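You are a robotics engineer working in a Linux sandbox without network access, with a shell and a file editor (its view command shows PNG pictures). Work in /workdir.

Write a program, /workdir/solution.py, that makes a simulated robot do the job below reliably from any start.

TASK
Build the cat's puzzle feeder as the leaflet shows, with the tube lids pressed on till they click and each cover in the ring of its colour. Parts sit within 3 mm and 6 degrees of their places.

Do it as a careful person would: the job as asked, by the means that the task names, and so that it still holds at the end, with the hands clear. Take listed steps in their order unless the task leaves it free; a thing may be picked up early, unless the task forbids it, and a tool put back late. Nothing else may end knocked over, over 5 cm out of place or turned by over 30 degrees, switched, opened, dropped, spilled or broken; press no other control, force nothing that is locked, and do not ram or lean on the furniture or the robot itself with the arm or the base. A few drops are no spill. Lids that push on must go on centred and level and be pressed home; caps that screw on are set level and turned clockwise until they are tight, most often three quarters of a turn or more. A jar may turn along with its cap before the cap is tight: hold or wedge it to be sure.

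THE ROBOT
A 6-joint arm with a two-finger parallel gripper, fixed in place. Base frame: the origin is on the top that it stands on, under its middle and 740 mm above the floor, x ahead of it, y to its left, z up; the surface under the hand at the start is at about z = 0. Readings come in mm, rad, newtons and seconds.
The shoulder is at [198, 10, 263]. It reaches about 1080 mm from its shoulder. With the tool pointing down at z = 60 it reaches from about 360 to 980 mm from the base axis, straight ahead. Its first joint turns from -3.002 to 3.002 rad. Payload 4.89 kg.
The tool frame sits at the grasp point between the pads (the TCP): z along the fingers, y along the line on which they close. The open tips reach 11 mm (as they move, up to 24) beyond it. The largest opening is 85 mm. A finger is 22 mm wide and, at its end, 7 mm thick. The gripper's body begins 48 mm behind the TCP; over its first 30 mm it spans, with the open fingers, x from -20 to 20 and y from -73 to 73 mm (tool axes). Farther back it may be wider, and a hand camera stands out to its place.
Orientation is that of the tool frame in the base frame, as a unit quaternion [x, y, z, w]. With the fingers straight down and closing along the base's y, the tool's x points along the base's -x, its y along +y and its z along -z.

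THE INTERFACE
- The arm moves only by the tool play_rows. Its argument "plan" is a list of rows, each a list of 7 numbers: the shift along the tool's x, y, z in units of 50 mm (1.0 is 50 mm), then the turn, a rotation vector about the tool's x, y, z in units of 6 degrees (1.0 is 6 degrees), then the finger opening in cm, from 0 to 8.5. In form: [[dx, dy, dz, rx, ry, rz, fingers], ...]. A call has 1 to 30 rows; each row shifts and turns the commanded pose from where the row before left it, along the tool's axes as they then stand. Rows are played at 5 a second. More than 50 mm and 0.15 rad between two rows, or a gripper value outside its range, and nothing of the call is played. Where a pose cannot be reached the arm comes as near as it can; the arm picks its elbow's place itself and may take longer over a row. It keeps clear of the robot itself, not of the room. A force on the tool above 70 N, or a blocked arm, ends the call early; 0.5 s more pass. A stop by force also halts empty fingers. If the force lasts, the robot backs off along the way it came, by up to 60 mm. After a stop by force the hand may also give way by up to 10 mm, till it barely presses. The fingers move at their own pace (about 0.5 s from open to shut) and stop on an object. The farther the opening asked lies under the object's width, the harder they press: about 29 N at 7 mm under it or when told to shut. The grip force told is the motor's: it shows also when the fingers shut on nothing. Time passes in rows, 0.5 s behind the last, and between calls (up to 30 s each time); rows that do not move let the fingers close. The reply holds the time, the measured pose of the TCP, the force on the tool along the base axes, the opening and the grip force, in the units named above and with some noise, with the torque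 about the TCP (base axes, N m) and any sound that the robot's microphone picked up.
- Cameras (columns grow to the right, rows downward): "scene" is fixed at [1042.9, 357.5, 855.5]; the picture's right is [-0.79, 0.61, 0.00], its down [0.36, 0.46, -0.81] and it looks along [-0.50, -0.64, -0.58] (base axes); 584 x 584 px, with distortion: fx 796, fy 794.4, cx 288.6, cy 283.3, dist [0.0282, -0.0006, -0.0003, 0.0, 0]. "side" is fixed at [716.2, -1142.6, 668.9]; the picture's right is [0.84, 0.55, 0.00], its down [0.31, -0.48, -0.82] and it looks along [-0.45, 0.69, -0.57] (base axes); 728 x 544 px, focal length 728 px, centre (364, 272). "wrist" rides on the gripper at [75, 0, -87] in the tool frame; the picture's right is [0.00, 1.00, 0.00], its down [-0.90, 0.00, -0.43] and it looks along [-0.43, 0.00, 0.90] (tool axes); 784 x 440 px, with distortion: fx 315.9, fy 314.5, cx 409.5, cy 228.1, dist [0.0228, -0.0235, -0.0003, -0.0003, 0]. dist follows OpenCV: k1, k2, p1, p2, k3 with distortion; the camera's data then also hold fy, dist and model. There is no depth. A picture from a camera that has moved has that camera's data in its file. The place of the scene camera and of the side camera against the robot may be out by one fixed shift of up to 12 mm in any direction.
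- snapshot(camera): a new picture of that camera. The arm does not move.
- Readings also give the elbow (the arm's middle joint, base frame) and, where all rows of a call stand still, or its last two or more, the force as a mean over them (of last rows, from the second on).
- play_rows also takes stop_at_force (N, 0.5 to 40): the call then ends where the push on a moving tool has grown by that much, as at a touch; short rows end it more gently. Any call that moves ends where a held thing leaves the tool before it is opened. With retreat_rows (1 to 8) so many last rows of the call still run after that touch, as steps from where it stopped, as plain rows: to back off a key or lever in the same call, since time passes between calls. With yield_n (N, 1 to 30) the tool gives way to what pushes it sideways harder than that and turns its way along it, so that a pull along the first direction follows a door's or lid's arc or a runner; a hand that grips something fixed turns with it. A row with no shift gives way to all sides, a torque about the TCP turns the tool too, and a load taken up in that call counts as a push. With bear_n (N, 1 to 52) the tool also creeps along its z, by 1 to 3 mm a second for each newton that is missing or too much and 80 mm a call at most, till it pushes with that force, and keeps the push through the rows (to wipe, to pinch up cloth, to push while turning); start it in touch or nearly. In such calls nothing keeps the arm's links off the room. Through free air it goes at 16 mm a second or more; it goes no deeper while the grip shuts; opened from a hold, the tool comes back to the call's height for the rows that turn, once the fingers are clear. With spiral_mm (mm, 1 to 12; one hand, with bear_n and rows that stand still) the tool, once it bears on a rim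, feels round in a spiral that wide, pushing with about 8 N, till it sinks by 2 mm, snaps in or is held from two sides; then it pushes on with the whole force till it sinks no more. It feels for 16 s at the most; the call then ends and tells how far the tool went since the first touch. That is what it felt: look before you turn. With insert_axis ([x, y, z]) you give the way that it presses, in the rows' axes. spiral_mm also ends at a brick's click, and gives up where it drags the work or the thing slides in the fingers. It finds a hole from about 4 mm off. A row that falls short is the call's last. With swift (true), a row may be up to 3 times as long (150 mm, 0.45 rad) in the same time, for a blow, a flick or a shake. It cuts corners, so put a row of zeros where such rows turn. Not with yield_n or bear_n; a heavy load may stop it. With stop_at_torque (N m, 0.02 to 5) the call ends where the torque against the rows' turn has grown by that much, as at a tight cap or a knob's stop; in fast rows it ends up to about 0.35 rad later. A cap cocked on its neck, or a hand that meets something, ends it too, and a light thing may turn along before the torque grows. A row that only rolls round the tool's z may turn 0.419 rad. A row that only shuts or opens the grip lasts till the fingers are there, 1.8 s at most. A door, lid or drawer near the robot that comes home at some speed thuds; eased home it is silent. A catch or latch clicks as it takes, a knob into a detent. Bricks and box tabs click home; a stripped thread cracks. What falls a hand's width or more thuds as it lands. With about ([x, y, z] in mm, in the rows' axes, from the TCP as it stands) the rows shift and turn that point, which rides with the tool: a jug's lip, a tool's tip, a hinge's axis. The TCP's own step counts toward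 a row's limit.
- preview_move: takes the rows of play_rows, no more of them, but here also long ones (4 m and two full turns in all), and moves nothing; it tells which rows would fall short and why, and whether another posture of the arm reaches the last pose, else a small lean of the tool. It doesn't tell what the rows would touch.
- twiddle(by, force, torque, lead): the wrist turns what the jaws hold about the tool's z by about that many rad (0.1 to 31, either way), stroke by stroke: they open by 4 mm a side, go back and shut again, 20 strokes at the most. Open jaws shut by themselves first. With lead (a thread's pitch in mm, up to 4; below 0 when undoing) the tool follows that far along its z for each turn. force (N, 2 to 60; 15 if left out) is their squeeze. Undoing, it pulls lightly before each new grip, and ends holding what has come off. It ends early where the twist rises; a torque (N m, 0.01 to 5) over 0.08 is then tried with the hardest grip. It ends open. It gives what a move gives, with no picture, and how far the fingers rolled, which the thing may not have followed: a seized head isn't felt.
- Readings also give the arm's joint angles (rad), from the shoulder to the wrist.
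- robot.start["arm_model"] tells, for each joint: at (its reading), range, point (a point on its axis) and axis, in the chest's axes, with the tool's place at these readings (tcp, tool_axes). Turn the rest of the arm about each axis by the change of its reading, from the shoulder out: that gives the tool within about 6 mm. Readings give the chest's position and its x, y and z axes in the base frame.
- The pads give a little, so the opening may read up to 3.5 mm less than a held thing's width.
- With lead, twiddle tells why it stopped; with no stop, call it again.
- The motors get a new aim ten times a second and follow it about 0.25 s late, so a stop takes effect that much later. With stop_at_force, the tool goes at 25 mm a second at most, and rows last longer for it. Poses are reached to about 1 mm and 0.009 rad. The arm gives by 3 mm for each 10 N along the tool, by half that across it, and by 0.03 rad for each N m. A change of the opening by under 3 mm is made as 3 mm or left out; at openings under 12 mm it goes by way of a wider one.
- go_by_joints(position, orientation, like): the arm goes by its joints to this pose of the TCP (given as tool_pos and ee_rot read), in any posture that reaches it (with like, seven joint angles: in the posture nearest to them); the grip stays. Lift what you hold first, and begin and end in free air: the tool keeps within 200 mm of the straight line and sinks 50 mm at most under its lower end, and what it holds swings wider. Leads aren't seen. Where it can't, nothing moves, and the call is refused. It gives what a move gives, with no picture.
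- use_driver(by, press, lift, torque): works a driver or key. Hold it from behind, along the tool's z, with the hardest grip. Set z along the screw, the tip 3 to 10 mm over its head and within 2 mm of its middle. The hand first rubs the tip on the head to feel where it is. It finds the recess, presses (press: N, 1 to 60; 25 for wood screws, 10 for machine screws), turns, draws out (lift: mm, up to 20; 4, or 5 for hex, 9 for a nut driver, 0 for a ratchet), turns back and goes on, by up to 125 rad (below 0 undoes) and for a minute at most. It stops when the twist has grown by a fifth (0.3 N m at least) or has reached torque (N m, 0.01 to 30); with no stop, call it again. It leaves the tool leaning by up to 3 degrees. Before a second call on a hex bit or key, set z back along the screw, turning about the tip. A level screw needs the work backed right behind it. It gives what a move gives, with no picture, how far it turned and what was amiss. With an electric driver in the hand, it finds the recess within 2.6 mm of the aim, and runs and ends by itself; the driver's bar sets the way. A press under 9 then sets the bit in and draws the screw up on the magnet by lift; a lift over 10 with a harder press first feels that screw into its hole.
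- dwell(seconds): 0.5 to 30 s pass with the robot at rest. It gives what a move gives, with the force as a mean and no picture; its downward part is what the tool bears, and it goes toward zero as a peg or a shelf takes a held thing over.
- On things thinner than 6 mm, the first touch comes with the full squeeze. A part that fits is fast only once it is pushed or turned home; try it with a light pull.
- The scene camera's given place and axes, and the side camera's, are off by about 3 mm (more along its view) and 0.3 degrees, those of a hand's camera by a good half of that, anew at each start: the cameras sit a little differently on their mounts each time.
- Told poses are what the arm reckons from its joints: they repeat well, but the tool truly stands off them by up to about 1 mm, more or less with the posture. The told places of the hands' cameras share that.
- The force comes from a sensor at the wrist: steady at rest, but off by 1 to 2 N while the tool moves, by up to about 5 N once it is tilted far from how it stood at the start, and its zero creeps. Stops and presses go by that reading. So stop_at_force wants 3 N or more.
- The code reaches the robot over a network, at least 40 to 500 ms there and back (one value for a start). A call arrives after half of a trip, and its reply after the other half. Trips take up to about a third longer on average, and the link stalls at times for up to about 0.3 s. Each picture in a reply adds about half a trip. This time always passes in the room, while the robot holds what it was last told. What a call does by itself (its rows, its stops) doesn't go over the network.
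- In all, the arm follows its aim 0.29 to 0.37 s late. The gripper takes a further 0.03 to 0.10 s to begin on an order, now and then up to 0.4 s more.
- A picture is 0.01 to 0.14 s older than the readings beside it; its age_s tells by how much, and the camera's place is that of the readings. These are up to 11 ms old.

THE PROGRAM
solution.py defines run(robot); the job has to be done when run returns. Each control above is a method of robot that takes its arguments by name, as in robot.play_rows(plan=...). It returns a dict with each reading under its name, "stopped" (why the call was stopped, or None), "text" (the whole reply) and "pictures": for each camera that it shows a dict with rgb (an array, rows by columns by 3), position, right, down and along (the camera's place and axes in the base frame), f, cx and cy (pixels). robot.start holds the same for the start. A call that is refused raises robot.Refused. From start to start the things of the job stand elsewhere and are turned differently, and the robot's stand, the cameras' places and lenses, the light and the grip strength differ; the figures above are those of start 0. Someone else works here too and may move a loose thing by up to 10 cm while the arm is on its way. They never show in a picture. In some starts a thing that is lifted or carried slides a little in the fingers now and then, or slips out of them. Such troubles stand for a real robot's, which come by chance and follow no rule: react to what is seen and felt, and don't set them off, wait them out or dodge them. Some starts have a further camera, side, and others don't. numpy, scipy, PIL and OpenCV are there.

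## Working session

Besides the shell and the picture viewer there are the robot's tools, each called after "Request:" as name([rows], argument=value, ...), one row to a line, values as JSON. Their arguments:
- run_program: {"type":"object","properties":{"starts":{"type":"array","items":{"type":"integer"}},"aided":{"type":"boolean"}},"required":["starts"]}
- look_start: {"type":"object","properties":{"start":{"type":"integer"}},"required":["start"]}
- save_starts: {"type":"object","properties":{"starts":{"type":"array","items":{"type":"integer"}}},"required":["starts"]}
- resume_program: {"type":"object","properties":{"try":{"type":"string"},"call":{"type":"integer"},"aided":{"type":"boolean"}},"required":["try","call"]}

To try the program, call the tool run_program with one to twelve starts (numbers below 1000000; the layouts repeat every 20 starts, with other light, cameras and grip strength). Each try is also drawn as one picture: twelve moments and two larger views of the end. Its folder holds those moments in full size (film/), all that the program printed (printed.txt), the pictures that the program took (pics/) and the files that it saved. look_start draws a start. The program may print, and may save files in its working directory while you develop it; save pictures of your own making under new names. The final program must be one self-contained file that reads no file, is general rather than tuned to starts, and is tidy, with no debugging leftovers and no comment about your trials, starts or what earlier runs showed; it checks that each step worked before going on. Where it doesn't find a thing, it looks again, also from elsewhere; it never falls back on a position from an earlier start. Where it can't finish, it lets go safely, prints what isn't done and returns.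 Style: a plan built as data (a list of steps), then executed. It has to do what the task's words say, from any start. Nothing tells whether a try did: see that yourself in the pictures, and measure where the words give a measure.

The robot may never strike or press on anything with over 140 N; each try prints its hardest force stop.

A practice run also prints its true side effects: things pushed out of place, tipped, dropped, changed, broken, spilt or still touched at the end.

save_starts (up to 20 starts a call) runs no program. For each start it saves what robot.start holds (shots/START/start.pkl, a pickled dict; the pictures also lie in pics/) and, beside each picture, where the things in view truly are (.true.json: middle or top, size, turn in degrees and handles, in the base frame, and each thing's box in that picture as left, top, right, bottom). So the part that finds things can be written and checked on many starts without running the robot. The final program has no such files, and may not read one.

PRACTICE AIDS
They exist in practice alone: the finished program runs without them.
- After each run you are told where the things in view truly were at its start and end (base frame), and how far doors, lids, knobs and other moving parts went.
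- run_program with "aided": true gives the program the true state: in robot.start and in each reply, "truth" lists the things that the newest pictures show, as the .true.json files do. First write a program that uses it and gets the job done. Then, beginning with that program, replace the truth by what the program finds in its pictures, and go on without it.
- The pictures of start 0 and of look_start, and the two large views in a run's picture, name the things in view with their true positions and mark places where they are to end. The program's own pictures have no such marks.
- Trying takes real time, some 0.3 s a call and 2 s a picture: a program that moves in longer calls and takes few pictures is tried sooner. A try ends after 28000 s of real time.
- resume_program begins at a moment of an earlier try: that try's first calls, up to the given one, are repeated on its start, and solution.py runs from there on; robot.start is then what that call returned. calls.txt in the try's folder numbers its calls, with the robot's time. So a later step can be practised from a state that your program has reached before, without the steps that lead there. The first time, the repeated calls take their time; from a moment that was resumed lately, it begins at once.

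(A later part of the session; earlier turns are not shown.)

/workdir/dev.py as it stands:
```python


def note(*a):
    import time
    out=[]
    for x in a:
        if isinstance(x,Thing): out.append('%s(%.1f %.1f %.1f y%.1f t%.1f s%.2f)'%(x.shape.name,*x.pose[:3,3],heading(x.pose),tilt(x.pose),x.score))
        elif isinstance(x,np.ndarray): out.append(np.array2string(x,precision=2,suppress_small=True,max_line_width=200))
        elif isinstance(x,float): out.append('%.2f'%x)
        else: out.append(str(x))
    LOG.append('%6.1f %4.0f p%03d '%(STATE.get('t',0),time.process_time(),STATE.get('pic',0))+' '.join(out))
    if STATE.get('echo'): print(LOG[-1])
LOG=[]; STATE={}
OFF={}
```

```bash
cd /workdir; ls; wc -l src/*.py dev.py devrun.py; ls runs | tail -20
```

```text
build.sh
common.py
cover.py
dev.py
devlib.py
devrun.py
devworld.py
ds.py
e1.py
e2.py
e3.py
e4.py
ed.py
feas.py
fm.py
mk.sh
mont.py
pics
runs
rv.py
shots
sol.py
solution.py
src
start0
t1.py
t10.py
t11.py
t12.py
t13.py
t14.py
t2.py
t3.py
t4.py
t5.py
t6.py
t7.py
t8.py
t9.py
tmp
x1.py
x2.py
  120 src/10_head.py
  224 src/20_shapes.py
  114 src/30_view.py
  109 src/40_fit.py
  187 src/45_find.py
  191 src/50_kin.py
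  123 src/60_arm.py
  183 src/70_bench.py
  115 src/75_grip.py
  396 src/80_build.py
   14 dev.py
   37 devrun.py
 1813 total
009_start13
009_start2
009_start5
009_start7
009_start9
010_start0
010_start1
010_start2
011_start0
012_start0
012_start1
013_start0
013_start3
013_start4
014_start0
014_start1
014_start2
014_start3
014_start4
014_start5
```

```bash
cd /workdir; cat src/10_head.py src/20_shapes.py src/30_view.py
```

```text
"""Builds the cat's puzzle feeder: forks into the base, tubes onto the forks, lids, covers.

Parts are found by matching edge models to the hand camera's pictures. Grips and ways are
chosen with a model of the arm and the table. Lengths are in mm, in the robot's base frame.
"""
from dataclasses import dataclass, field, replace
from functools import cache, cached_property
from itertools import permutations

import cv2
import numpy as np
from scipy.spatial.transform import Rotation

X, Y, Z = np.eye(3)


# ---------------------------------------------------------------- poses (4 x 4 matrices)

def pose(position=(0, 0, 0), rotation=np.eye(3)):
    matrix = np.eye(4)
    matrix[:3, :3], matrix[:3, 3] = rotation, position
    return matrix


def shift(x=0.0, y=0.0, z=0.0):
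    return pose((x, y, z))


def turn(axis, degrees):
    return pose(rotation=Rotation.from_rotvec(np.radians(degrees) * axis).as_matrix())


def inverse(matrix):
    return np.linalg.inv(matrix)


def transform(matrix, points):
    """Points (..., n, 3) moved by poses (..., 4, 4)."""
    return points @ np.swapaxes(matrix[..., :3, :3], -1, -2) + matrix[..., None, :3, 3]


def twist(step):
    """The pose of a shift and a rotation vector, given as six numbers."""
    return pose(step[:3], Rotation.from_rotvec(step[3:]).as_matrix())


def difference(start, end):
    """Shift and rotation vector from one pose to another, in the axes of the first."""
    step = inverse(start) @ end
    return np.r_[step[:3, 3], Rotation.from_matrix(step[:3, :3]).as_rotvec()]


def between(start, end, share):
    return start @ twist(share * difference(start, end))


def heading(matrix):
    return np.degrees(np.arctan2(matrix[1, 0], matrix[0, 0]))


def tilt(matrix):
    return np.degrees(np.arccos(np.clip(matrix[2, 2], -1, 1)))


def distance(a, b):
    return np.linalg.norm(a[:3, 3] - b[:3, 3])


def unit(vectors):
    return vectors / np.maximum(np.linalg.norm(vectors, axis=-1, keepdims=True), 1e-9)


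def hand(yaw, lean=0.0):
    """Fingers down, the camera looking toward yaw; lean swings the fingers toward the camera."""
    return turn(Z, yaw) @ turn(Y, 180 + lean)


@dataclass
class Solid:
    """A box whose upright edges may be rounded, up to a cylinder."""
    pose: np.ndarray
    half: tuple
    rounding: float = 0.0

    def moved(self, by):
        return Solid(by @ self.pose, self.half, self.rounding)

    def distance(self, points):
        q = np.abs((points - self.pose[:3, 3]) @ self.pose[:3, :3]) - self.half
        x, y, z = q[..., 0] + self.rounding, q[..., 1] + self.rounding, q[..., 2]
        flat = np.hypot(np.maximum(x, 0), np.maximum(y, 0)) + np.minimum(np.maximum(x, y), 0)
        flat -= self.rounding
        return np.hypot(np.maximum(flat, 0), np.maximum(z, 0)) + np.minimum(np.maximum(flat, z), 0)

    def hides(self, points, eye):
        """Which points it hides from an eye."""
        toward, gone = unit(eye - points), np.full(len(points), 1.5)
        for _ in range(10):
            gap = self.distance(points + gone[:, None] * toward)
            gone = np.minimum(gone + np.maximum(gap, 0), np.linalg.norm(eye - points, axis=1))
        return gap < 0.7

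    def hull(self):
        """Points whose convex hull is the solid."""
        angles = np.radians(np.arange(11.25, 360, 22.5))
        out = np.c_[np.cos(angles), np.sin(angles)]
        rim = np.sign(out) * (np.array(self.half[:2]) - self.rounding) + self.rounding * out
        ends = [np.c_[rim, np.full(len(rim), side * self.half[2])] for side in (-1, 1)]
        return transform(self.pose, np.vstack(ends))


def box(x, y, z, rounding=0.0):
    """A solid from its ranges along the three axes."""
    limits = np.array([x, y, z], float)
    return Solid(pose(limits.mean(1)), tuple(np.ptp(limits, axis=1) / 2), rounding)


def cylinder(radius, low, high):
    return box((-radius, radius), (-radius, radius), (low, high), radius)


# ---------------------------------------------------------------- what the things look like

ALWAYS = np.zeros(3)


def straight(start, end, first=ALWAYS, second=None, step=3.0):
    """Samples of an edge, as rows of point, stretch of the edge and three face normals.

    A sample is seen where its first or second face is turned to the eye, and its third too.
    """
    start, end = np.array(start, float), np.array(end, float)
    count = max(round(np.linalg.norm(end - start) / step), 2)
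    points = start + np.outer((np.arange(count) + 1) / (count + 1), end - start)
    faces = first, first if second is None else second, ALWAYS
    return np.array([[point, (end - start) / count, *faces] for point in points])


def circle(radius, z, first=None, second=None, third=None, count=48):
    """Samples of a level circle. Faces are given in degrees: 0 is outward, 90 is up."""
    angles = np.linspace(0, 2 * np.pi, count, endpoint=False)
    out = np.c_[np.cos(angles), np.sin(angles), 0 * angles]
    faces = [0 * out if face is None else np.cos(np.radians(face)) * out + np.sin(np.radians(face)) * Z
             for face in (first, first if second is None else second, third)]
    return np.stack([radius * out + z * Z, np.cross(Z, out) * 2 * np.pi * radius / count, *faces], 1)


def rim(radius, z, upper, lower, count=48):
    """A circle between two faces that is an edge only as part of the outline."""
    return np.vstack([circle(radius, z, upper, third=lower + 180, count=count),
                      circle(radius, z, lower, third=upper + 180, count=count)])


def rectangle(x, y, z, corner=0.0, step=3.0):
    """The sides of a level rectangle that faces up, without its rounded corners."""
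    return np.vstack([straight((x[0] + corner, side, z), (x[1] - corner, side, z), Z, step=step) for side in y]
                     + [straight((side, y[0] + corner, z), (side, y[1] - corner, z), Z, step=step) for side in x])


def moved(edges, by):
    edges = edges @ by[:3, :3].T
    edges[:, 0] += by[:3, 3]
    return edges


@dataclass(eq=False)
class Shape:
    """A kind of thing. Its frame has the origin under its middle and z upward."""
    name: str
    solids: list                    # what the hand must keep clear of
    edges: np.ndarray               # see straight()
    barrels: list = field(default_factory=list)     # (axis samples, radius): outlines of round parts
    colour: str = ""
    spots: list = field(default_factory=list)       # points that show the colour
    round: bool = False             # its body is round about z
    period: float = 180.0           # the turn about z after which it looks the same; 0 for any
    rests: list = field(default_factory=list)       # ways of lying, other than upright
    pinches: list = field(default_factory=list)     # (width, yaws, height, depths of the finger tips)
    topples: tuple = (0,)           # tilts from which it falls onto its foot
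    sure: float = 0.5               # the score from which a find is beyond doubt
    slant: float = 10.0             # the lean of the fingers up to which it is seated without a new grip
    entry: float = 0.0              # how deep it goes into its seat
    recess: float = 0.0             # how deep other things may lie in it

    def outline(self, eyes):
        """Edge points, their directions and which are seen, for eyes (n, 3) in its frame."""
        eyes = eyes.astype(np.float32)
        points, along, *faces = np.moveaxis(self.edges.astype(np.float32), 1, 0)
        least = 0.04 * np.linalg.norm(eyes, axis=1, keepdims=True)
        facing = [(eyes @ face.T - np.sum(points * face, 1) > least) | ~face.any(1) for face in faces]
        seen = (facing[0] | facing[1]) & facing[2]
        size = (len(eyes), len(points), 3)
        parts = [(np.broadcast_to(points, size), np.broadcast_to(along, size), seen)]
        for line, radius in self.barrels:
            line, stretch = line[:, 0].astype(np.float32), line[0, 1].astype(np.float32)
            axis = unit(stretch)
            across = eyes - line[0] - np.outer((eyes - line[0]) @ axis, axis)
            near = np.minimum(radius / np.linalg.norm(across, axis=1, keepdims=True), 1)
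            for side in (-1, 1):
                out = near * unit(across) + side * np.sqrt(1 - near ** 2) * np.cross(axis, unit(across))
                side_line = line + radius * out[:, None]
                parts.append((side_line, np.broadcast_to(stretch, side_line.shape),
                              np.repeat(near < 0.6, len(line), 1)))
        return [np.concatenate(column, 1) for column in zip(*parts)]

    @cached_property
    def hull(self):
        return np.vstack([solid.hull() for solid in self.solids])

    @cached_property
    def balls(self):
        """Points on its surface, as balls without size."""
        low, high = (np.vstack([solid.hull()[first:first + 16] for solid in self.solids]) for first in (0, 16))
        points = np.linspace(low, high, int(np.ptp(self.hull[:, 2]) / 30) + 2)[:, ::2].reshape(-1, 3)
        return np.c_[points, np.ones(len(points))]

    @cached_property
    def middle(self):
        return (self.hull.min(0) + self.hull.max(0)) / 2

    def thinned(self, count):
        """The same shape with about so many edge samples."""
        every = max(round(len(self.edges) / count), 1)
        return replace(self, edges=self.edges[::every],
                       barrels=[(line[every // 2::every], radius) for line, radius in self.barrels
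                                if len(line) > every // 2])


BASE_TOP, SLOT_FLOOR, BOARD_TOP, POCKET_FLOOR = 24.0, 6.0, 12.0, 6.0
SLOTS = [(x, 40.0) for x in (-93.0, -31.0, 31.0, 93.0)]
WELLS = [(x, -42.0) for x in (-78.0, 0.0, 78.0)]
FORK_HEIGHT, TUBE_HEIGHT, PIN_HEIGHT, LID_HEIGHT = 115.0, 78.0, 56.0, 13.0
ALL_ROUND = range(0, 360, 15)
TUBE_FOOT, LID_FOOT, COVER_FOOT = 54.0, 122.0, 17.0       # heights in the finished feeder


def base_shape():
    edges = [rectangle((-124.7, 124.7), (-79.8, 79.8), BASE_TOP, corner=16, step=8)]
    edges += [rectangle((x - 8.5, x + 8.5), (y - 15.5, y + 15.5), BASE_TOP) for x, y in SLOTS]
    edges += [moved(circle(radius, BASE_TOP, 90, count=36), shift(*well))
              for well in WELLS for radius in (22.55, 29, 33.9)]
    spots = [(x, y, BASE_TOP) for x in (-112, -62, 0, 62, 112) for y in (4, 68)]
    return Shape("base", [box((-125, 125), (-80, 80), (0, BASE_TOP), 12)], np.vstack(edges),
                 colour="wood", spots=spots, period=360, recess=BASE_TOP - COVER_FOOT)


def fork_shape():
    top, notch = FORK_HEIGHT, FORK_HEIGHT - 14
    edges = []
    for sy in (-1, 1):
        edges += [straight((-8, 15 * sy, top), (8, 15 * sy, top), Z, sy * Y, step=2),
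                  straight((-8, 15 * sy, 2), (8, 15 * sy, 2), -Z, sy * Y, step=4),
                  straight((-8, 6.5 * sy, top), (8, 6.5 * sy, top), Z, step=4),
                  straight((8 * sy, -15, 2), (8 * sy, 15, 2), -Z, sy * X, step=5),
                  straight((8 * sy, -3.5, notch), (8 * sy, 3.5, notch), sy * X)]
        for sx in (-1, 1):
            edges += [straight((8 * sx, 15 * sy, 6), (8 * sx, 15 * sy, top), sx * X, sy * Y, step=6),
                      straight((8 * sx, 6.5 * sy, top), (8 * sx, 15 * sy, top), Z, sx * X, step=2),
                      straight((8 * sx, 3.5 * sy, notch), (8 * sx, 3.5 * sy, top - 3), sx * X, step=3.5)]
    return Shape("fork", [box((-8, 8), (-15, 15), (0, top))], np.vstack(edges), colour="wood",
                 spots=[(0, y, z) for y in (-9, 9) for z in (20, 50, 80, 108)],
                 rests=[turn(Y, 90), turn(X, 90)],
                 slant=32, entry=18,
                 pinches=[(16, (90, 270), 100, (12, 5)), (30, (0, 180), 100, (12, 5))])


def tube_shape():
    edges = [circle(19.05, TUBE_HEIGHT, 90, 0), circle(17.05, TUBE_HEIGHT, 90), rim(18.3, 1.5, 0, -90, 30)]
    barrels = [(straight((0, 0, 4), (0, 0, TUBE_HEIGHT), step=4), 18.8)]
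    for side in (-90, 90):
        pin = shift(z=PIN_HEIGHT) @ turn(Y, side)
        edges += [moved(np.vstack([rim(2.9, 29.1, 90, 0, 12), rim(5.7, 21.1, 90, 0, 18),
                                   rim(5.7, 18.4, 0, -90, 18)]), pin)]
        barrels += [(moved(straight((0, 0, 23), (0, 0, 29.5), step=1.5), pin), 2.9)]
    return Shape("tube", [cylinder(19, 0, TUBE_HEIGHT),
                          box((-29.5, 29.5), (-3, 3), (PIN_HEIGHT - 3, PIN_HEIGHT + 3))],
                 np.vstack(edges), barrels, colour="glass",
                 spots=[(x, y, z) for x, y in ((-8, -8), (8, 8), (8, -8)) for z in (30, 48, 66)],
                 round=True, rests=[turn(X, 90)], sure=0.35, entry=14,
                 pinches=[(38, (0, 180), 66, (10, 5)), (38, ALL_ROUND, 66, (10, 5))])


def lid_shape():
    edges = [circle(20.8, LID_HEIGHT, 90, third=0), circle(20.8, LID_HEIGHT, 90, third=225),
             rim(21.65, 11.7, 45, 0), circle(21.6, 0, 0, -90), circle(7.7, LID_HEIGHT, 90, count=30),
             circle(19.5, 0, -90), circle(7.7, 11, -90, count=30)]
    return Shape("lid", [cylinder(21.7, 0, LID_HEIGHT)], np.vstack(edges),
                 barrels=[(straight((0, 0, 0), (0, 0, LID_HEIGHT)), 21.65)], colour="orange",
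                 spots=list(circle(15, LID_HEIGHT - 1, count=8)[:, 0]), round=True, period=0,
                 rests=[turn(X, angle) for angle in (25, 180, 155, 90)], sure=0.6, topples=(0, 30, 60), entry=10,
                 pinches=[(43.3, ALL_ROUND, 8, (5.5, 4, 2.5))])


def cover_shape(colour):
    edges = [circle(26.8, 6.5, 0, -90), circle(27, 10.8, 70), circle(7.05, 40, 90, count=30),
             circle(22, 0, -90)]
    return Shape(colour + " cover", [cylinder(27, 0, 13), cylinder(16, 13, 18), cylinder(9, 18, 40)],
                 np.vstack(edges), barrels=[(straight((0, 0, 24), (0, 0, 36)), 8.5)], colour=colour,
                 spots=list(circle(18, 14, count=8)[:, 0]) + [(0, 0, 35)], round=True, period=0,
                 rests=[turn(X, 122)], topples=(0, 20, 35), slant=32, entry=7,
                 pinches=[(17.7, ALL_ROUND, 32, (9, 5))])


def board_shape():
    return Shape("board", [box((-130, 130), (-90, 90), (0, BOARD_TOP), 8)],
                 rectangle((-130, 130), (-90, 90), BOARD_TOP, corner=12, step=8), colour="slate",
                 spots=[(x, y, BOARD_TOP) for x in (-115, -45, 45, 115) for y in (-72, 0, 76)],
                 recess=BOARD_TOP - POCKET_FLOOR)


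def leaflet_shape():
    panel = shift(y=-96) @ turn(X, 60.5)
    return Shape("leaflet", [box((-210, 210), (3, 304), (-5, 1)).moved(panel),
                             box((-150, 150), (-60, 96), (0, 60)), box((-110, 110), (0, 96), (0, 170))],
                 moved(rectangle((-210, 210), (0, 304), 0, step=10), panel), period=360, sure=0.4,
                 spots=[(panel @ shift(x, y))[:3, 3] for x in (-160, -50, 50, 160) for y in (50, 150, 250)])


BASE, FORK, TUBE, LID = base_shape(), fork_shape(), tube_shape(), lid_shape()
BOARD, LEAFLET = board_shape(), leaflet_shape()
COVERS = {colour: cover_shape(colour) for colour in ("green", "red", "blue")}


@dataclass(eq=False)
class Thing:
    shape: Shape
    pose: np.ndarray
    score: float = 0.0
    placed: bool = False
    checked: bool = False           # seen from close by
    tries: int = 0                  # how often the hand has gone for it

    @property
    def middle(self):
        return transform(self.pose, self.shape.middle[None])[0]

    @property
    def solids(self):
        return [solid.moved(self.pose) for solid in self.shape.solids]


def solids_of(things, *without):
    return [solid for thing in things if thing not in without for solid in thing.solids]


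# ---------------------------------------------------------------- pictures

# hue and its span in degrees, least and most saturation, with the table taken as grey
COLOURS = {"orange": (22, 18, 0.38, 2), "wood": (40, 28, 0.2, 2), "red": (0, 14, 0.35, 2),
           "green": (125, 28, 0.2, 2), "blue": (218, 16, 0.4, 2), "teal": (180, 16, 0.27, 2),
           "slate": (212, 22, 0.15, 0.5), "glass": (195, 45, 0.04, 0.5)}


def finger_hulls(opening):
    """Point sets in the tool frame whose hulls cover the gripper as its camera sees it."""
    tip, gap = finger_reach(opening), opening / 2
    profiles = [(11.5, [(gap - 0.3, tip), (gap + 7.5, tip), (gap - 0.3, tip - 38), (gap + 7.5, tip - 38)]),
                (8, [(gap + 6, tip - 6), (gap + 15, tip - 12), (gap + 17, tip - 40), (gap + 6, tip - 40)]),
                (20, [(gap, tip - 41), (gap + 14, tip - 41), (22, -90), (5, -90)]),
                (12, [(gap, tip - 38), (gap + 32, tip - 44), (70 + 0.1 * opening, -80), (20, -90)]),
                (30, [(0, -64), (40, -64), (0, -90), (40, -90)])]
    return [np.array([(x, side * y, z) for x in (-half, half) for y, z in profile])
            for half, profile in profiles for side in (-1, 1)]


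def sample(image, pixels):
    """Values of an image at pixel places (..., 2), interpolated."""
    flat = np.asarray(pixels, np.float32).reshape(-1, 2)
    rows = np.pad(flat, ((0, 1024 - len(flat) % 1024), (0, 0))).reshape(-1, 1024, 2)
    values = cv2.remap(image, rows, None, cv2.INTER_LINEAR)
    return values.reshape(-1, *image.shape[2:])[:len(flat)].reshape(*pixels.shape[:-1], *image.shape[2:])


def camera_pose(picture):
    axes = np.c_[picture["right"], picture["down"], picture["along"]]
    return pose(picture["position"], Rotation.from_matrix(axes).as_matrix())


@dataclass
class Mount:
    """Where the hand camera is told to sit on the tool, and how it truly sits against that."""
    told: np.ndarray
    error: np.ndarray = field(default_factory=pose)
    balance: np.ndarray = field(default_factory=lambda: np.ones(3, np.float32))


class View:
    """A picture of the hand camera, freed of its lens's distortion."""

    def __init__(self, picture, mount, opening, load=()):
        self.mount, self.told = mount, camera_pose(picture)
        self.lens = np.array([[picture["f"], 0, picture["cx"]],
                              [0, picture.get("fy", picture["f"]), picture["cy"]], [0, 0, 1]])
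        raw = np.asarray(picture["rgb"])[..., :3].astype(np.float32)
        source, _ = cv2.initUndistortRectifyMap(self.lens, np.array(picture.get("dist", np.zeros(5))),
                                                None, self.lens, raw.shape[1::-1], cv2.CV_32FC2)
        self.rgb = cv2.GaussianBlur(cv2.remap(raw, source, None, cv2.INTER_CUBIC), (0, 0), 0.7)
        self.clear = np.all((source > 4) & (source < np.array(raw.shape[1::-1]) - 5), -1).astype(np.float32)
        for hull in [*finger_hulls(opening), *load]:
            outline = cv2.convexHull(np.round(self.project(transform(self.tool, hull))).astype(np.int32))
            cv2.fillConvexPoly(self.clear, outline, 0)
        self.fields = {}

    @property
    def camera(self):
        return self.told @ self.mount.error

    @property
    def tool(self):
        return self.told @ inverse(self.mount.told)

    def project(self, points):
        """Pixel places of points; those beside or behind the camera land far outside."""
        local = transform(inverse(self.camera), points) @ self.lens.T
        return np.clip(local[..., :2] / np.maximum(local[..., 2:], 1.0), -9000, 9000)

    def shows(self, points):
        return sample(self.clear, self.project(points)) > 0.99

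    @cached_property
    def gradients(self):
        return [cv2.Sobel(self.rgb, cv2.CV_32F, dx, 1 - dx, scale=1 / 8) for dx in (1, 0)]

    @cached_property
    def grain(self):
        """The gradient that noise alone makes."""
        gx, gy = self.gradients
        return max(float(np.median(np.sqrt(np.sum(gx * gx + gy * gy, -1))[self.clear > 0])), 0.8)

    def forget(self):
        """Keeps only the newest of the derived pictures."""
        self.fields = dict(list(self.fields.items())[-3:])

    def edges(self, blur):
        """The direction of edges as a doubled angle, of length 1 on a plain edge; then the mask."""
        if blur not in self.fields:
            self.forget()
            gx, gy = self.gradients
            xx, yy, xy = np.sum(gx * gx, -1), np.sum(gy * gy, -1), np.sum(gx * gy, -1)
            doubled = np.dstack([yy - xx, -2 * xy]) / (xx + yy + (2.5 * self.grain) ** 2)[..., None]
            self.fields[blur] = np.dstack([cv2.GaussianBlur(doubled, (0, 0), blur), self.clear])
        return self.fields[blur]

    def colour(self, name):
        """How much each pixel has the named colour, from 0 to 1, or edges nearby; then the mask."""
        if name not in self.fields:
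            self.forget()
            if name:
                hue, saturation, value = cv2.split(cv2.cvtColor(self.rgb * self.mount.balance / 255, cv2.COLOR_RGB2HSV))
                middle, span, least, most = COLOURS[name]
                off = np.abs((hue - middle + 180) % 360 - 180)
                share = 0.5 + np.minimum.reduce([(span - off) / 6, (saturation / least - 1) * 2,
                                                 (most - saturation) / 0.1, (value - 0.1) / 0.05])
            else:
                plain = np.linalg.norm(self.edges(1.0)[..., :2], axis=-1) > 0.3
                share = cv2.dilate(plain.astype(np.float32), np.ones((17, 17)))
            self.fields[name] = np.dstack([np.clip(share, 0, 1), self.clear])
        return self.fields[name]
```

```bash
cd /workdir; cat src/40_fit.py src/45_find.py
```

```text
# ---------------------------------------------------------------- fitting shapes to pictures

def drawn(view, poses, points, along):
    """Pixel places and stretches in a view of edge samples (n, m, 3) of a shape at n poses."""
    matrix = (view.lens @ (inverse(view.camera) @ poses)[:, :3]).astype(np.float32)
    place = transform(matrix, points)
    ahead = along @ np.swapaxes(matrix[:, :, :3], 1, 2)
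    depth = np.maximum(place[..., 2:], 1.0)
    pixels = place[..., :2] / depth
    return pixels, (ahead[..., :2] - pixels * ahead[..., 2:]) / depth


def eyes_of(view, poses):
    return np.einsum("nji,nj->ni", poses[:, :3, :3], view.camera[:3, 3] - poses[:, :3, 3])


def edge_match(shape, poses, view, blur):
    """For each pose and edge sample: how well the view has that edge, and its share of the
    whole outline, which is zero where the view does not show its place."""
    points, along, seen = shape.outline(eyes_of(view, poses))
    pixels, stretches = drawn(view, poses, points, along)
    found = sample(view.edges(blur), pixels)
    dx, dy = stretches[..., 0], stretches[..., 1]
    square = dx * dx + dy * dy + 1e-6
    match = (found[..., 0] * (dx * dx - dy * dy) + found[..., 1] * 2 * dx * dy) / square
    lengths = np.sqrt(square) * seen
    return match, lengths / np.maximum(lengths.sum(1, keepdims=True), 1e-3) * (found[..., 2] > 0.99)


def unhidden(shape, place, view, others):
    """Which edge samples of a shape no other solid hides."""
    points = transform(place, shape.outline(eyes_of(view, place[None]))[0][0])
    eye, middle = view.camera[:3, 3], points.mean(0)
    size = np.linalg.norm(points - middle, axis=1).max()
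    free = np.ones(len(points), bool)
    for solid in others:
        if solid.distance(np.linspace(middle, eye, 24)).min() < size + 10:
            free &= ~solid.hides(points, eye)
    return free


def edge_offsets(view, pixels, normals, reach):
    """How far along each normal the likeliest edge lies, in pixels, and how plain it is."""
    steps = np.arange(-np.ceil(reach) - 1, np.ceil(reach) + 1.1, 0.5)
    places = pixels[:, None] + steps[:, None] * normals[:, None]
    gx, gy = (sample(gradient, places) for gradient in view.gradients)
    nx, ny = normals[:, 0, None, None], normals[:, 1, None, None]
    across, along = np.sum((gx * nx + gy * ny) ** 2, -1), np.sum((gy * nx - gx * ny) ** 2, -1)
    strength = np.sqrt(across)
    plain = np.maximum(across - 3 * along, 0) / (across + (3 * view.grain) ** 2)
    peak = (strength[:, 1:-1] >= strength[:, :-2]) & (strength[:, 1:-1] > strength[:, 2:])
    peak &= sample(view.clear, places)[:, 1:-1] > 0.99
    best = 1 + np.argmax(peak * plain[:, 1:-1] * np.exp(-(steps[1:-1] / reach) ** 2), 1)
    rows = np.arange(len(pixels))
    before, at, after = (strength[rows, np.clip(best + i, 0, len(steps) - 1)] for i in (-2, 0, 2))
    finer = np.clip(0.5 * (after - before) / np.maximum(2 * at - before - after, 1e-3), -0.5, 0.5)
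    return steps[best] + finer, plain[rows, best] * peak[rows, best - 1]


def edge_equations(shape, place, pivot, view, free, reach):
    """Offsets of the edges, their weights, and how they change as the pivot or the camera moves."""
    points, along, seen = shape.outline(eyes_of(view, place[None]))
    pixels, stretches = drawn(view, place[None], points, along)
    used = seen[0] & free & (sample(view.clear, pixels[0]) > 0.99)
    if not used.any():
        return np.zeros(0), np.zeros(0), np.zeros((0, 12))
    points, pixels, stretches = transform(place, points[0, used]), pixels[0, used], stretches[0, used]
    normals = unit(stretches @ np.array([[0, 1], [-1, 0]]))
    offsets, plain = edge_offsets(view, pixels, normals, reach)
    weights = np.minimum(np.linalg.norm(stretches, axis=1) / 3, 1.5) * plain / (1 + (offsets / (0.35 * reach)) ** 2)
    local = transform(inverse(view.camera), points)
    pull = np.c_[normals, -np.sum(normals * pixels, 1)] @ view.lens / local[:, 2:]
    own = pull @ view.camera[:3, :3].T @ pivot[:3, :3]
    return offsets, weights, np.c_[own, np.cross(transform(inverse(pivot), points), own),
                                   -pull, -np.cross(local, pull)]


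def fit(shape, start, views, freedom, others, reaches, pivot=None, mount=None):
    """The pose near start at which a shape's edges lie on those of the views.

    freedom tells how far it may move: mm along the pivot's axes, then degrees about them. The
    pivot is an upright frame at its middle unless given. Edges are sought as many pixels
    away as each of the reaches. With a mount, the camera's seat on the hand is fitted too.
    """
    first = pivot = pose(transform(start, shape.middle[None])[0]) if pivot is None else pivot
    riding = inverse(pivot) @ start
    count = 12 if mount else 6
    stiffness = np.r_[freedom[:3], np.radians(freedom[3:]), 1.5, 1.5, 3.0, [0.004] * 3][:count] ** -2
    free = [unhidden(shape, start, view, others) for view in views]
    for reach in reaches:
        offsets, weights, slopes = (np.concatenate(column) for column in zip(
            *[edge_equations(shape, pivot @ riding, pivot, view, mask, reach) for view, mask in zip(views, free)]))
        weighted = slopes[:, :count].T * weights / (0.8 * reach) ** 2
        gone = np.r_[difference(first, pivot), difference(pose(), mount.error) if mount else []]
        step = np.linalg.solve(weighted @ slopes[:, :count] + np.diag(stiffness),
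                               weighted @ offsets - gone * stiffness)
        pivot = pivot @ twist(step[:6])
        if mount:
            mount.error = mount.error @ twist(step[6:])
    return pivot @ riding


def support(shape, place, view, others=(), blur=0.6):
    """The share of a shape's edges that a view bears out, and the share that it could show."""
    match, share = edge_match(shape, place[None], view, blur)
    share = share[0] * unhidden(shape, place, view, others)
    return float(match[0] @ share / max(share.sum(), 1e-3)), float(share.sum())


# ---------------------------------------------------------------- finding things

TABLE = (-60.0, 680.0), (-1120.0, 200.0)        # where things may lie, in x and y
LEVEL, LOOSE = (4, 4, 2, 0.05, 0.05, 8), (6, 6, 6, 10, 10, 10)       # freedoms for fit()


def grid(region, step):
    return np.stack(np.meshgrid(*(np.arange(*limits, step) for limits in region), [0.0]), -1).reshape(-1, 3)


def balance(views):
    """Gains for red, green and blue that make the table grey."""
    points = grid(((200, 620), (-1000, 100)), 20)
    colours = np.vstack([sample(view.rgb, view.project(points))[view.shows(points)] for view in views])
    colours = colours[(colours.max(1) < 245) & (colours.min(1) > 60)]
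    return np.median(colours.mean(1, keepdims=True) / colours, 0)


def footings(cells, known, radius):
    """Pairs of a height and the cells at which a thing of some radius may rest that high."""
    bare = np.ones(len(cells), bool)
    for thing in known:
        for height in {BOARD: (POCKET_FLOOR, BOARD_TOP), BASE: (BASE_TOP,)}.get(thing.shape, ()):
            inside = np.abs(transform(inverse(thing.pose), cells)[:, :2]) - thing.shape.solids[0].half[:2]
            bare &= inside.max(1) > -radius
            yield height, cells[inside.max(1) < 8]
    yield 0.0, cells[bare]


def tint(colour, points, views):
    """The share of the views in which points (n, m, 3) have a colour."""
    total, count = np.zeros(len(points)), np.zeros(len(points))
    for view in views:
        found = sample(view.colour(colour), view.project(points))
        shown = found[..., 1] > 0.99
        total += np.sum(found[..., 0] * shown, 1)
        count += shown.sum(1)
    return total / np.maximum(count, min(len(views), 2) * points.shape[1])


def likeness(shape, poses, views, blur):
    """How well a shape's edges match the views at each of many poses."""
    total, count = np.zeros(len(poses)), np.zeros(len(poses))
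    middles = transform(poses, shape.middle[None])[:, 0]
    for view in views:
        inside = np.flatnonzero(np.all(np.abs(view.project(middles) - view.lens[:2, 2])
                                       < 1.2 * view.lens[:2, 2], 1))
        for batch in np.array_split(inside, len(inside) // 1500 + 1):
            if len(batch):
                match, share = edge_match(shape, poses[batch], view, blur)
                total[batch] += np.sum(match * share, 1)
                count[batch] += share.sum(1)
    return total / (count + 0.5)


def score(shape, place, views, others):
    """How sure it is that a shape stands at a pose: 0.5 or more where it does."""
    matches, shares = np.array([support(shape, place, view, others) for view in views]).T
    spots = transform(place[None], np.array(shape.spots))
    coloured = 1.0 if shape.colour == "glass" else tint(shape.colour, spots, views)[0]
    return float(matches @ shares / (shares.sum() + 0.15) * min(0.4 + coloured, 1))


def scan(shape, rest, views, known, region, keep):
    """The likeliest poses, well apart, of a shape that rests in one way somewhere in a region."""
    lying = shift(*-transform(rest, shape.middle[None])[0]) @ rest
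    body = transform(lying, shape.hull)
    radius = np.linalg.norm(body[:, :2], axis=1).max()
    step = float(np.clip(round(radius / 12), 3, 12))
    level = abs(rest[2, 2]) > 0.999
    yaws = [0] if shape.round and level else np.arange(0, shape.period if level else 360,
                                                       np.degrees(1.5 * step / radius))
    turned = np.array([turn(Z, yaw) @ lying for yaw in yaws], np.float32)
    rough, found, scores = shape.thinned(24), [np.zeros((0, 4, 4))], [[]]
    for height, cells in footings(grid(region, step), known if shape.pinches else [], radius):
        middles = cells + (height - body[:, 2].min()) * Z
        around = middles[:, None] + 9 * np.array([X, Y, -X, -Y])
        middles = middles[tint(shape.colour, around, views) > 0.3]
        for first in range(0, len(middles), 1000):
            poses = np.repeat(turned[None], len(middles[first:first + 1000]), 0)
            poses[:, :, :3, 3] += middles[first:first + 1000, None]
            poses = poses.reshape(-1, 4, 4)
            poses = poses[tint(shape.colour, transform(poses, np.array(shape.spots)), views) > 0.5]
            found.append(poses)
            scores.append(likeness(rough, poses, views, step / 2))
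    poses = np.concatenate(found)[np.argsort(-np.concatenate(scores))[:4000]]
    poses = poses[np.argsort(-likeness(shape.thinned(90), poses, views, step / 2))]
    finer = np.linspace(-1, 1, 7) * step
    nudges = np.array([shift(x, y) @ turn(Z, np.degrees(spin / radius))
                       for x in finer for y in finer for spin in (finer if len(yaws) > 1 else [0])])
    best = []
    while len(poses) and len(best) < keep:
        middles = transform(poses, shape.middle[None])[:, 0]
        rough = pose(poses[0, :3, 3] - middles[0], Rotation.from_matrix(poses[0, :3, :3]).as_matrix())
        near = nudges @ rough
        near[:, :3, 3] += middles[0]
        best.append(near[np.argmax(likeness(shape.thinned(120), near, views, max(step / 5, 1.0)))])
        poses = poses[np.linalg.norm((middles - middles[0])[:, :2], axis=1) > 2 * step + 8]
    return best


def locate(shape, guess, views, others, freedom=LOOSE, pivot=None):
    """The thing of this shape that lies near a guess, with its score."""
    pivot = pose(Thing(shape, guess).middle) if pivot is None else pivot
    steps = np.linspace(-1.3, 1.3, 9)
    shifts = np.array([pivot @ shift(x * freedom[0], y * freedom[1]) @ inverse(pivot) for x in steps for y in steps])
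    likeliest = shifts[np.argmax(likeness(shape.thinned(90), shifts @ guess, views, 2.0))] @ guess
    starts, reaches = [guess, likeliest], (6, 4.5, 3.5, 2.5, 2, 1.5, 1.5)
    if shape.round and shape.period:
        guess = fit(shape, likeliest, views, freedom, others, reaches[:3], pivot)
        if freedom[5] > 5:
            spun = np.array([guess @ turn(Z, angle) for angle in range(-90, 90, 5)])
            guess = spun[np.argmax(likeness(shape, spun, views, 1.0))]
        starts = [guess @ shift(*offset) for offset in 1.5 * np.array([0 * X, X, Y, Z, -X, -Y, -Z])]
        reaches = reaches[2:]
    places = [fit(shape, start, views, freedom, others, reaches, pivot) for start in starts]
    scores = [score(shape, place, views, others) for place in places]
    return Thing(shape, places[int(np.argmax(scores))], max(scores))


def levelled(place):
    return pose(place[:3, 3]) @ turn(Z, heading(place))


def locate_resting(shape, guess, views, others):
    """Like locate, but takes a thing as upright, or as lying this way round, unless it plainly is not."""
    found = locate(shape, guess, views, others)
    if tilt(found.pose) < 9:
        middle = shift(*shape.middle)
        rival = locate(shape, levelled(found.pose @ middle) @ inverse(middle), views, others, LEVEL)
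        return rival if rival.score > found.score - 0.04 else found
    if tilt(found.pose) > 60 and shape.period:
        rival = locate(shape, found.pose @ shift(z=2 * shape.middle[2]) @ turn(X, 180), views, others)
        return rival if rival.score > found.score else found
    return found


def overlaps(thing, others):
    """Whether a thing's core lies inside another thing, or under the table."""
    solids = [solid.moved(shift(z=-other.shape.recess)) for other in others for solid in other.solids] + STAND
    body = thing.solids[0].hull()
    core = np.vstack([body.mean(0) + size * (body - body.mean(0)) for size in (0.15, 0.3, 0.45, 0.6)])
    inside = np.any([core[:, 2] < -2] + [solid.distance(core) < 0 for solid in solids], 0)
    return inside.mean() > 0.25


def nearest_views(views, point, count):
    """The views that show a point best."""
    return sorted(views, key=lambda view: np.linalg.norm(view.camera[:3, 3] - point)
                  + 1000 * (not view.shows(point[None])[0]))[:count]


def find(shape, count, views, known, region=TABLE):
    """Up to count things of a shape that the views show and that are not yet known."""
    found = []
    for rest in [pose(), *shape.rests]:
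        others = solids_of(known) + STAND
        for guess in scan(shape, rest, views, known, region, 2 * count + 2):
            if not overlaps(Thing(shape, guess), known):
                near = nearest_views(views, Thing(shape, guess).middle, 6)
                found.append(locate(shape, guess, near, others, LOOSE if shape.pinches else LEVEL))
        kept = []
        for thing in sorted(found, key=lambda thing: -thing.score):
            if thing.score > 0.6 * shape.sure and not overlaps(thing, known + kept):
                kept.append(thing)
        found = kept[:count]
        if len(found) == count and found[-1].score > shape.sure:
            break
    return found


def find_cloth(views):
    """The heap of cloth, as a stack of slabs within which all views show cloth."""
    cells, solids = grid(TABLE, 10), []
    for low in (5, 40, 75, 110):
        cloth = tint("teal", (cells + low * Z)[:, None], views) > 0.55
        _, patches = cv2.connectedComponents(cloth.astype(np.uint8).reshape(len(set(cells[:, 1])), -1))
        sizes = np.bincount(patches.ravel())[1:]
        if sizes.max(initial=0) < 12:
            break
        heap = cells[patches.ravel() == np.argmax(sizes) + 1, :2]
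        (x, y), (length, width), yaw = cv2.minAreaRect(heap.astype(np.float32))
        slab = box((-length / 2, length / 2), (-width / 2, width / 2), (0, low + 30), 0.35 * min(length, width))
        solids.append(slab.moved(shift(x, y) @ turn(Z, yaw)))
    return [Thing(Shape("cloth", solids, np.zeros(0)), pose())] if solids else []
```

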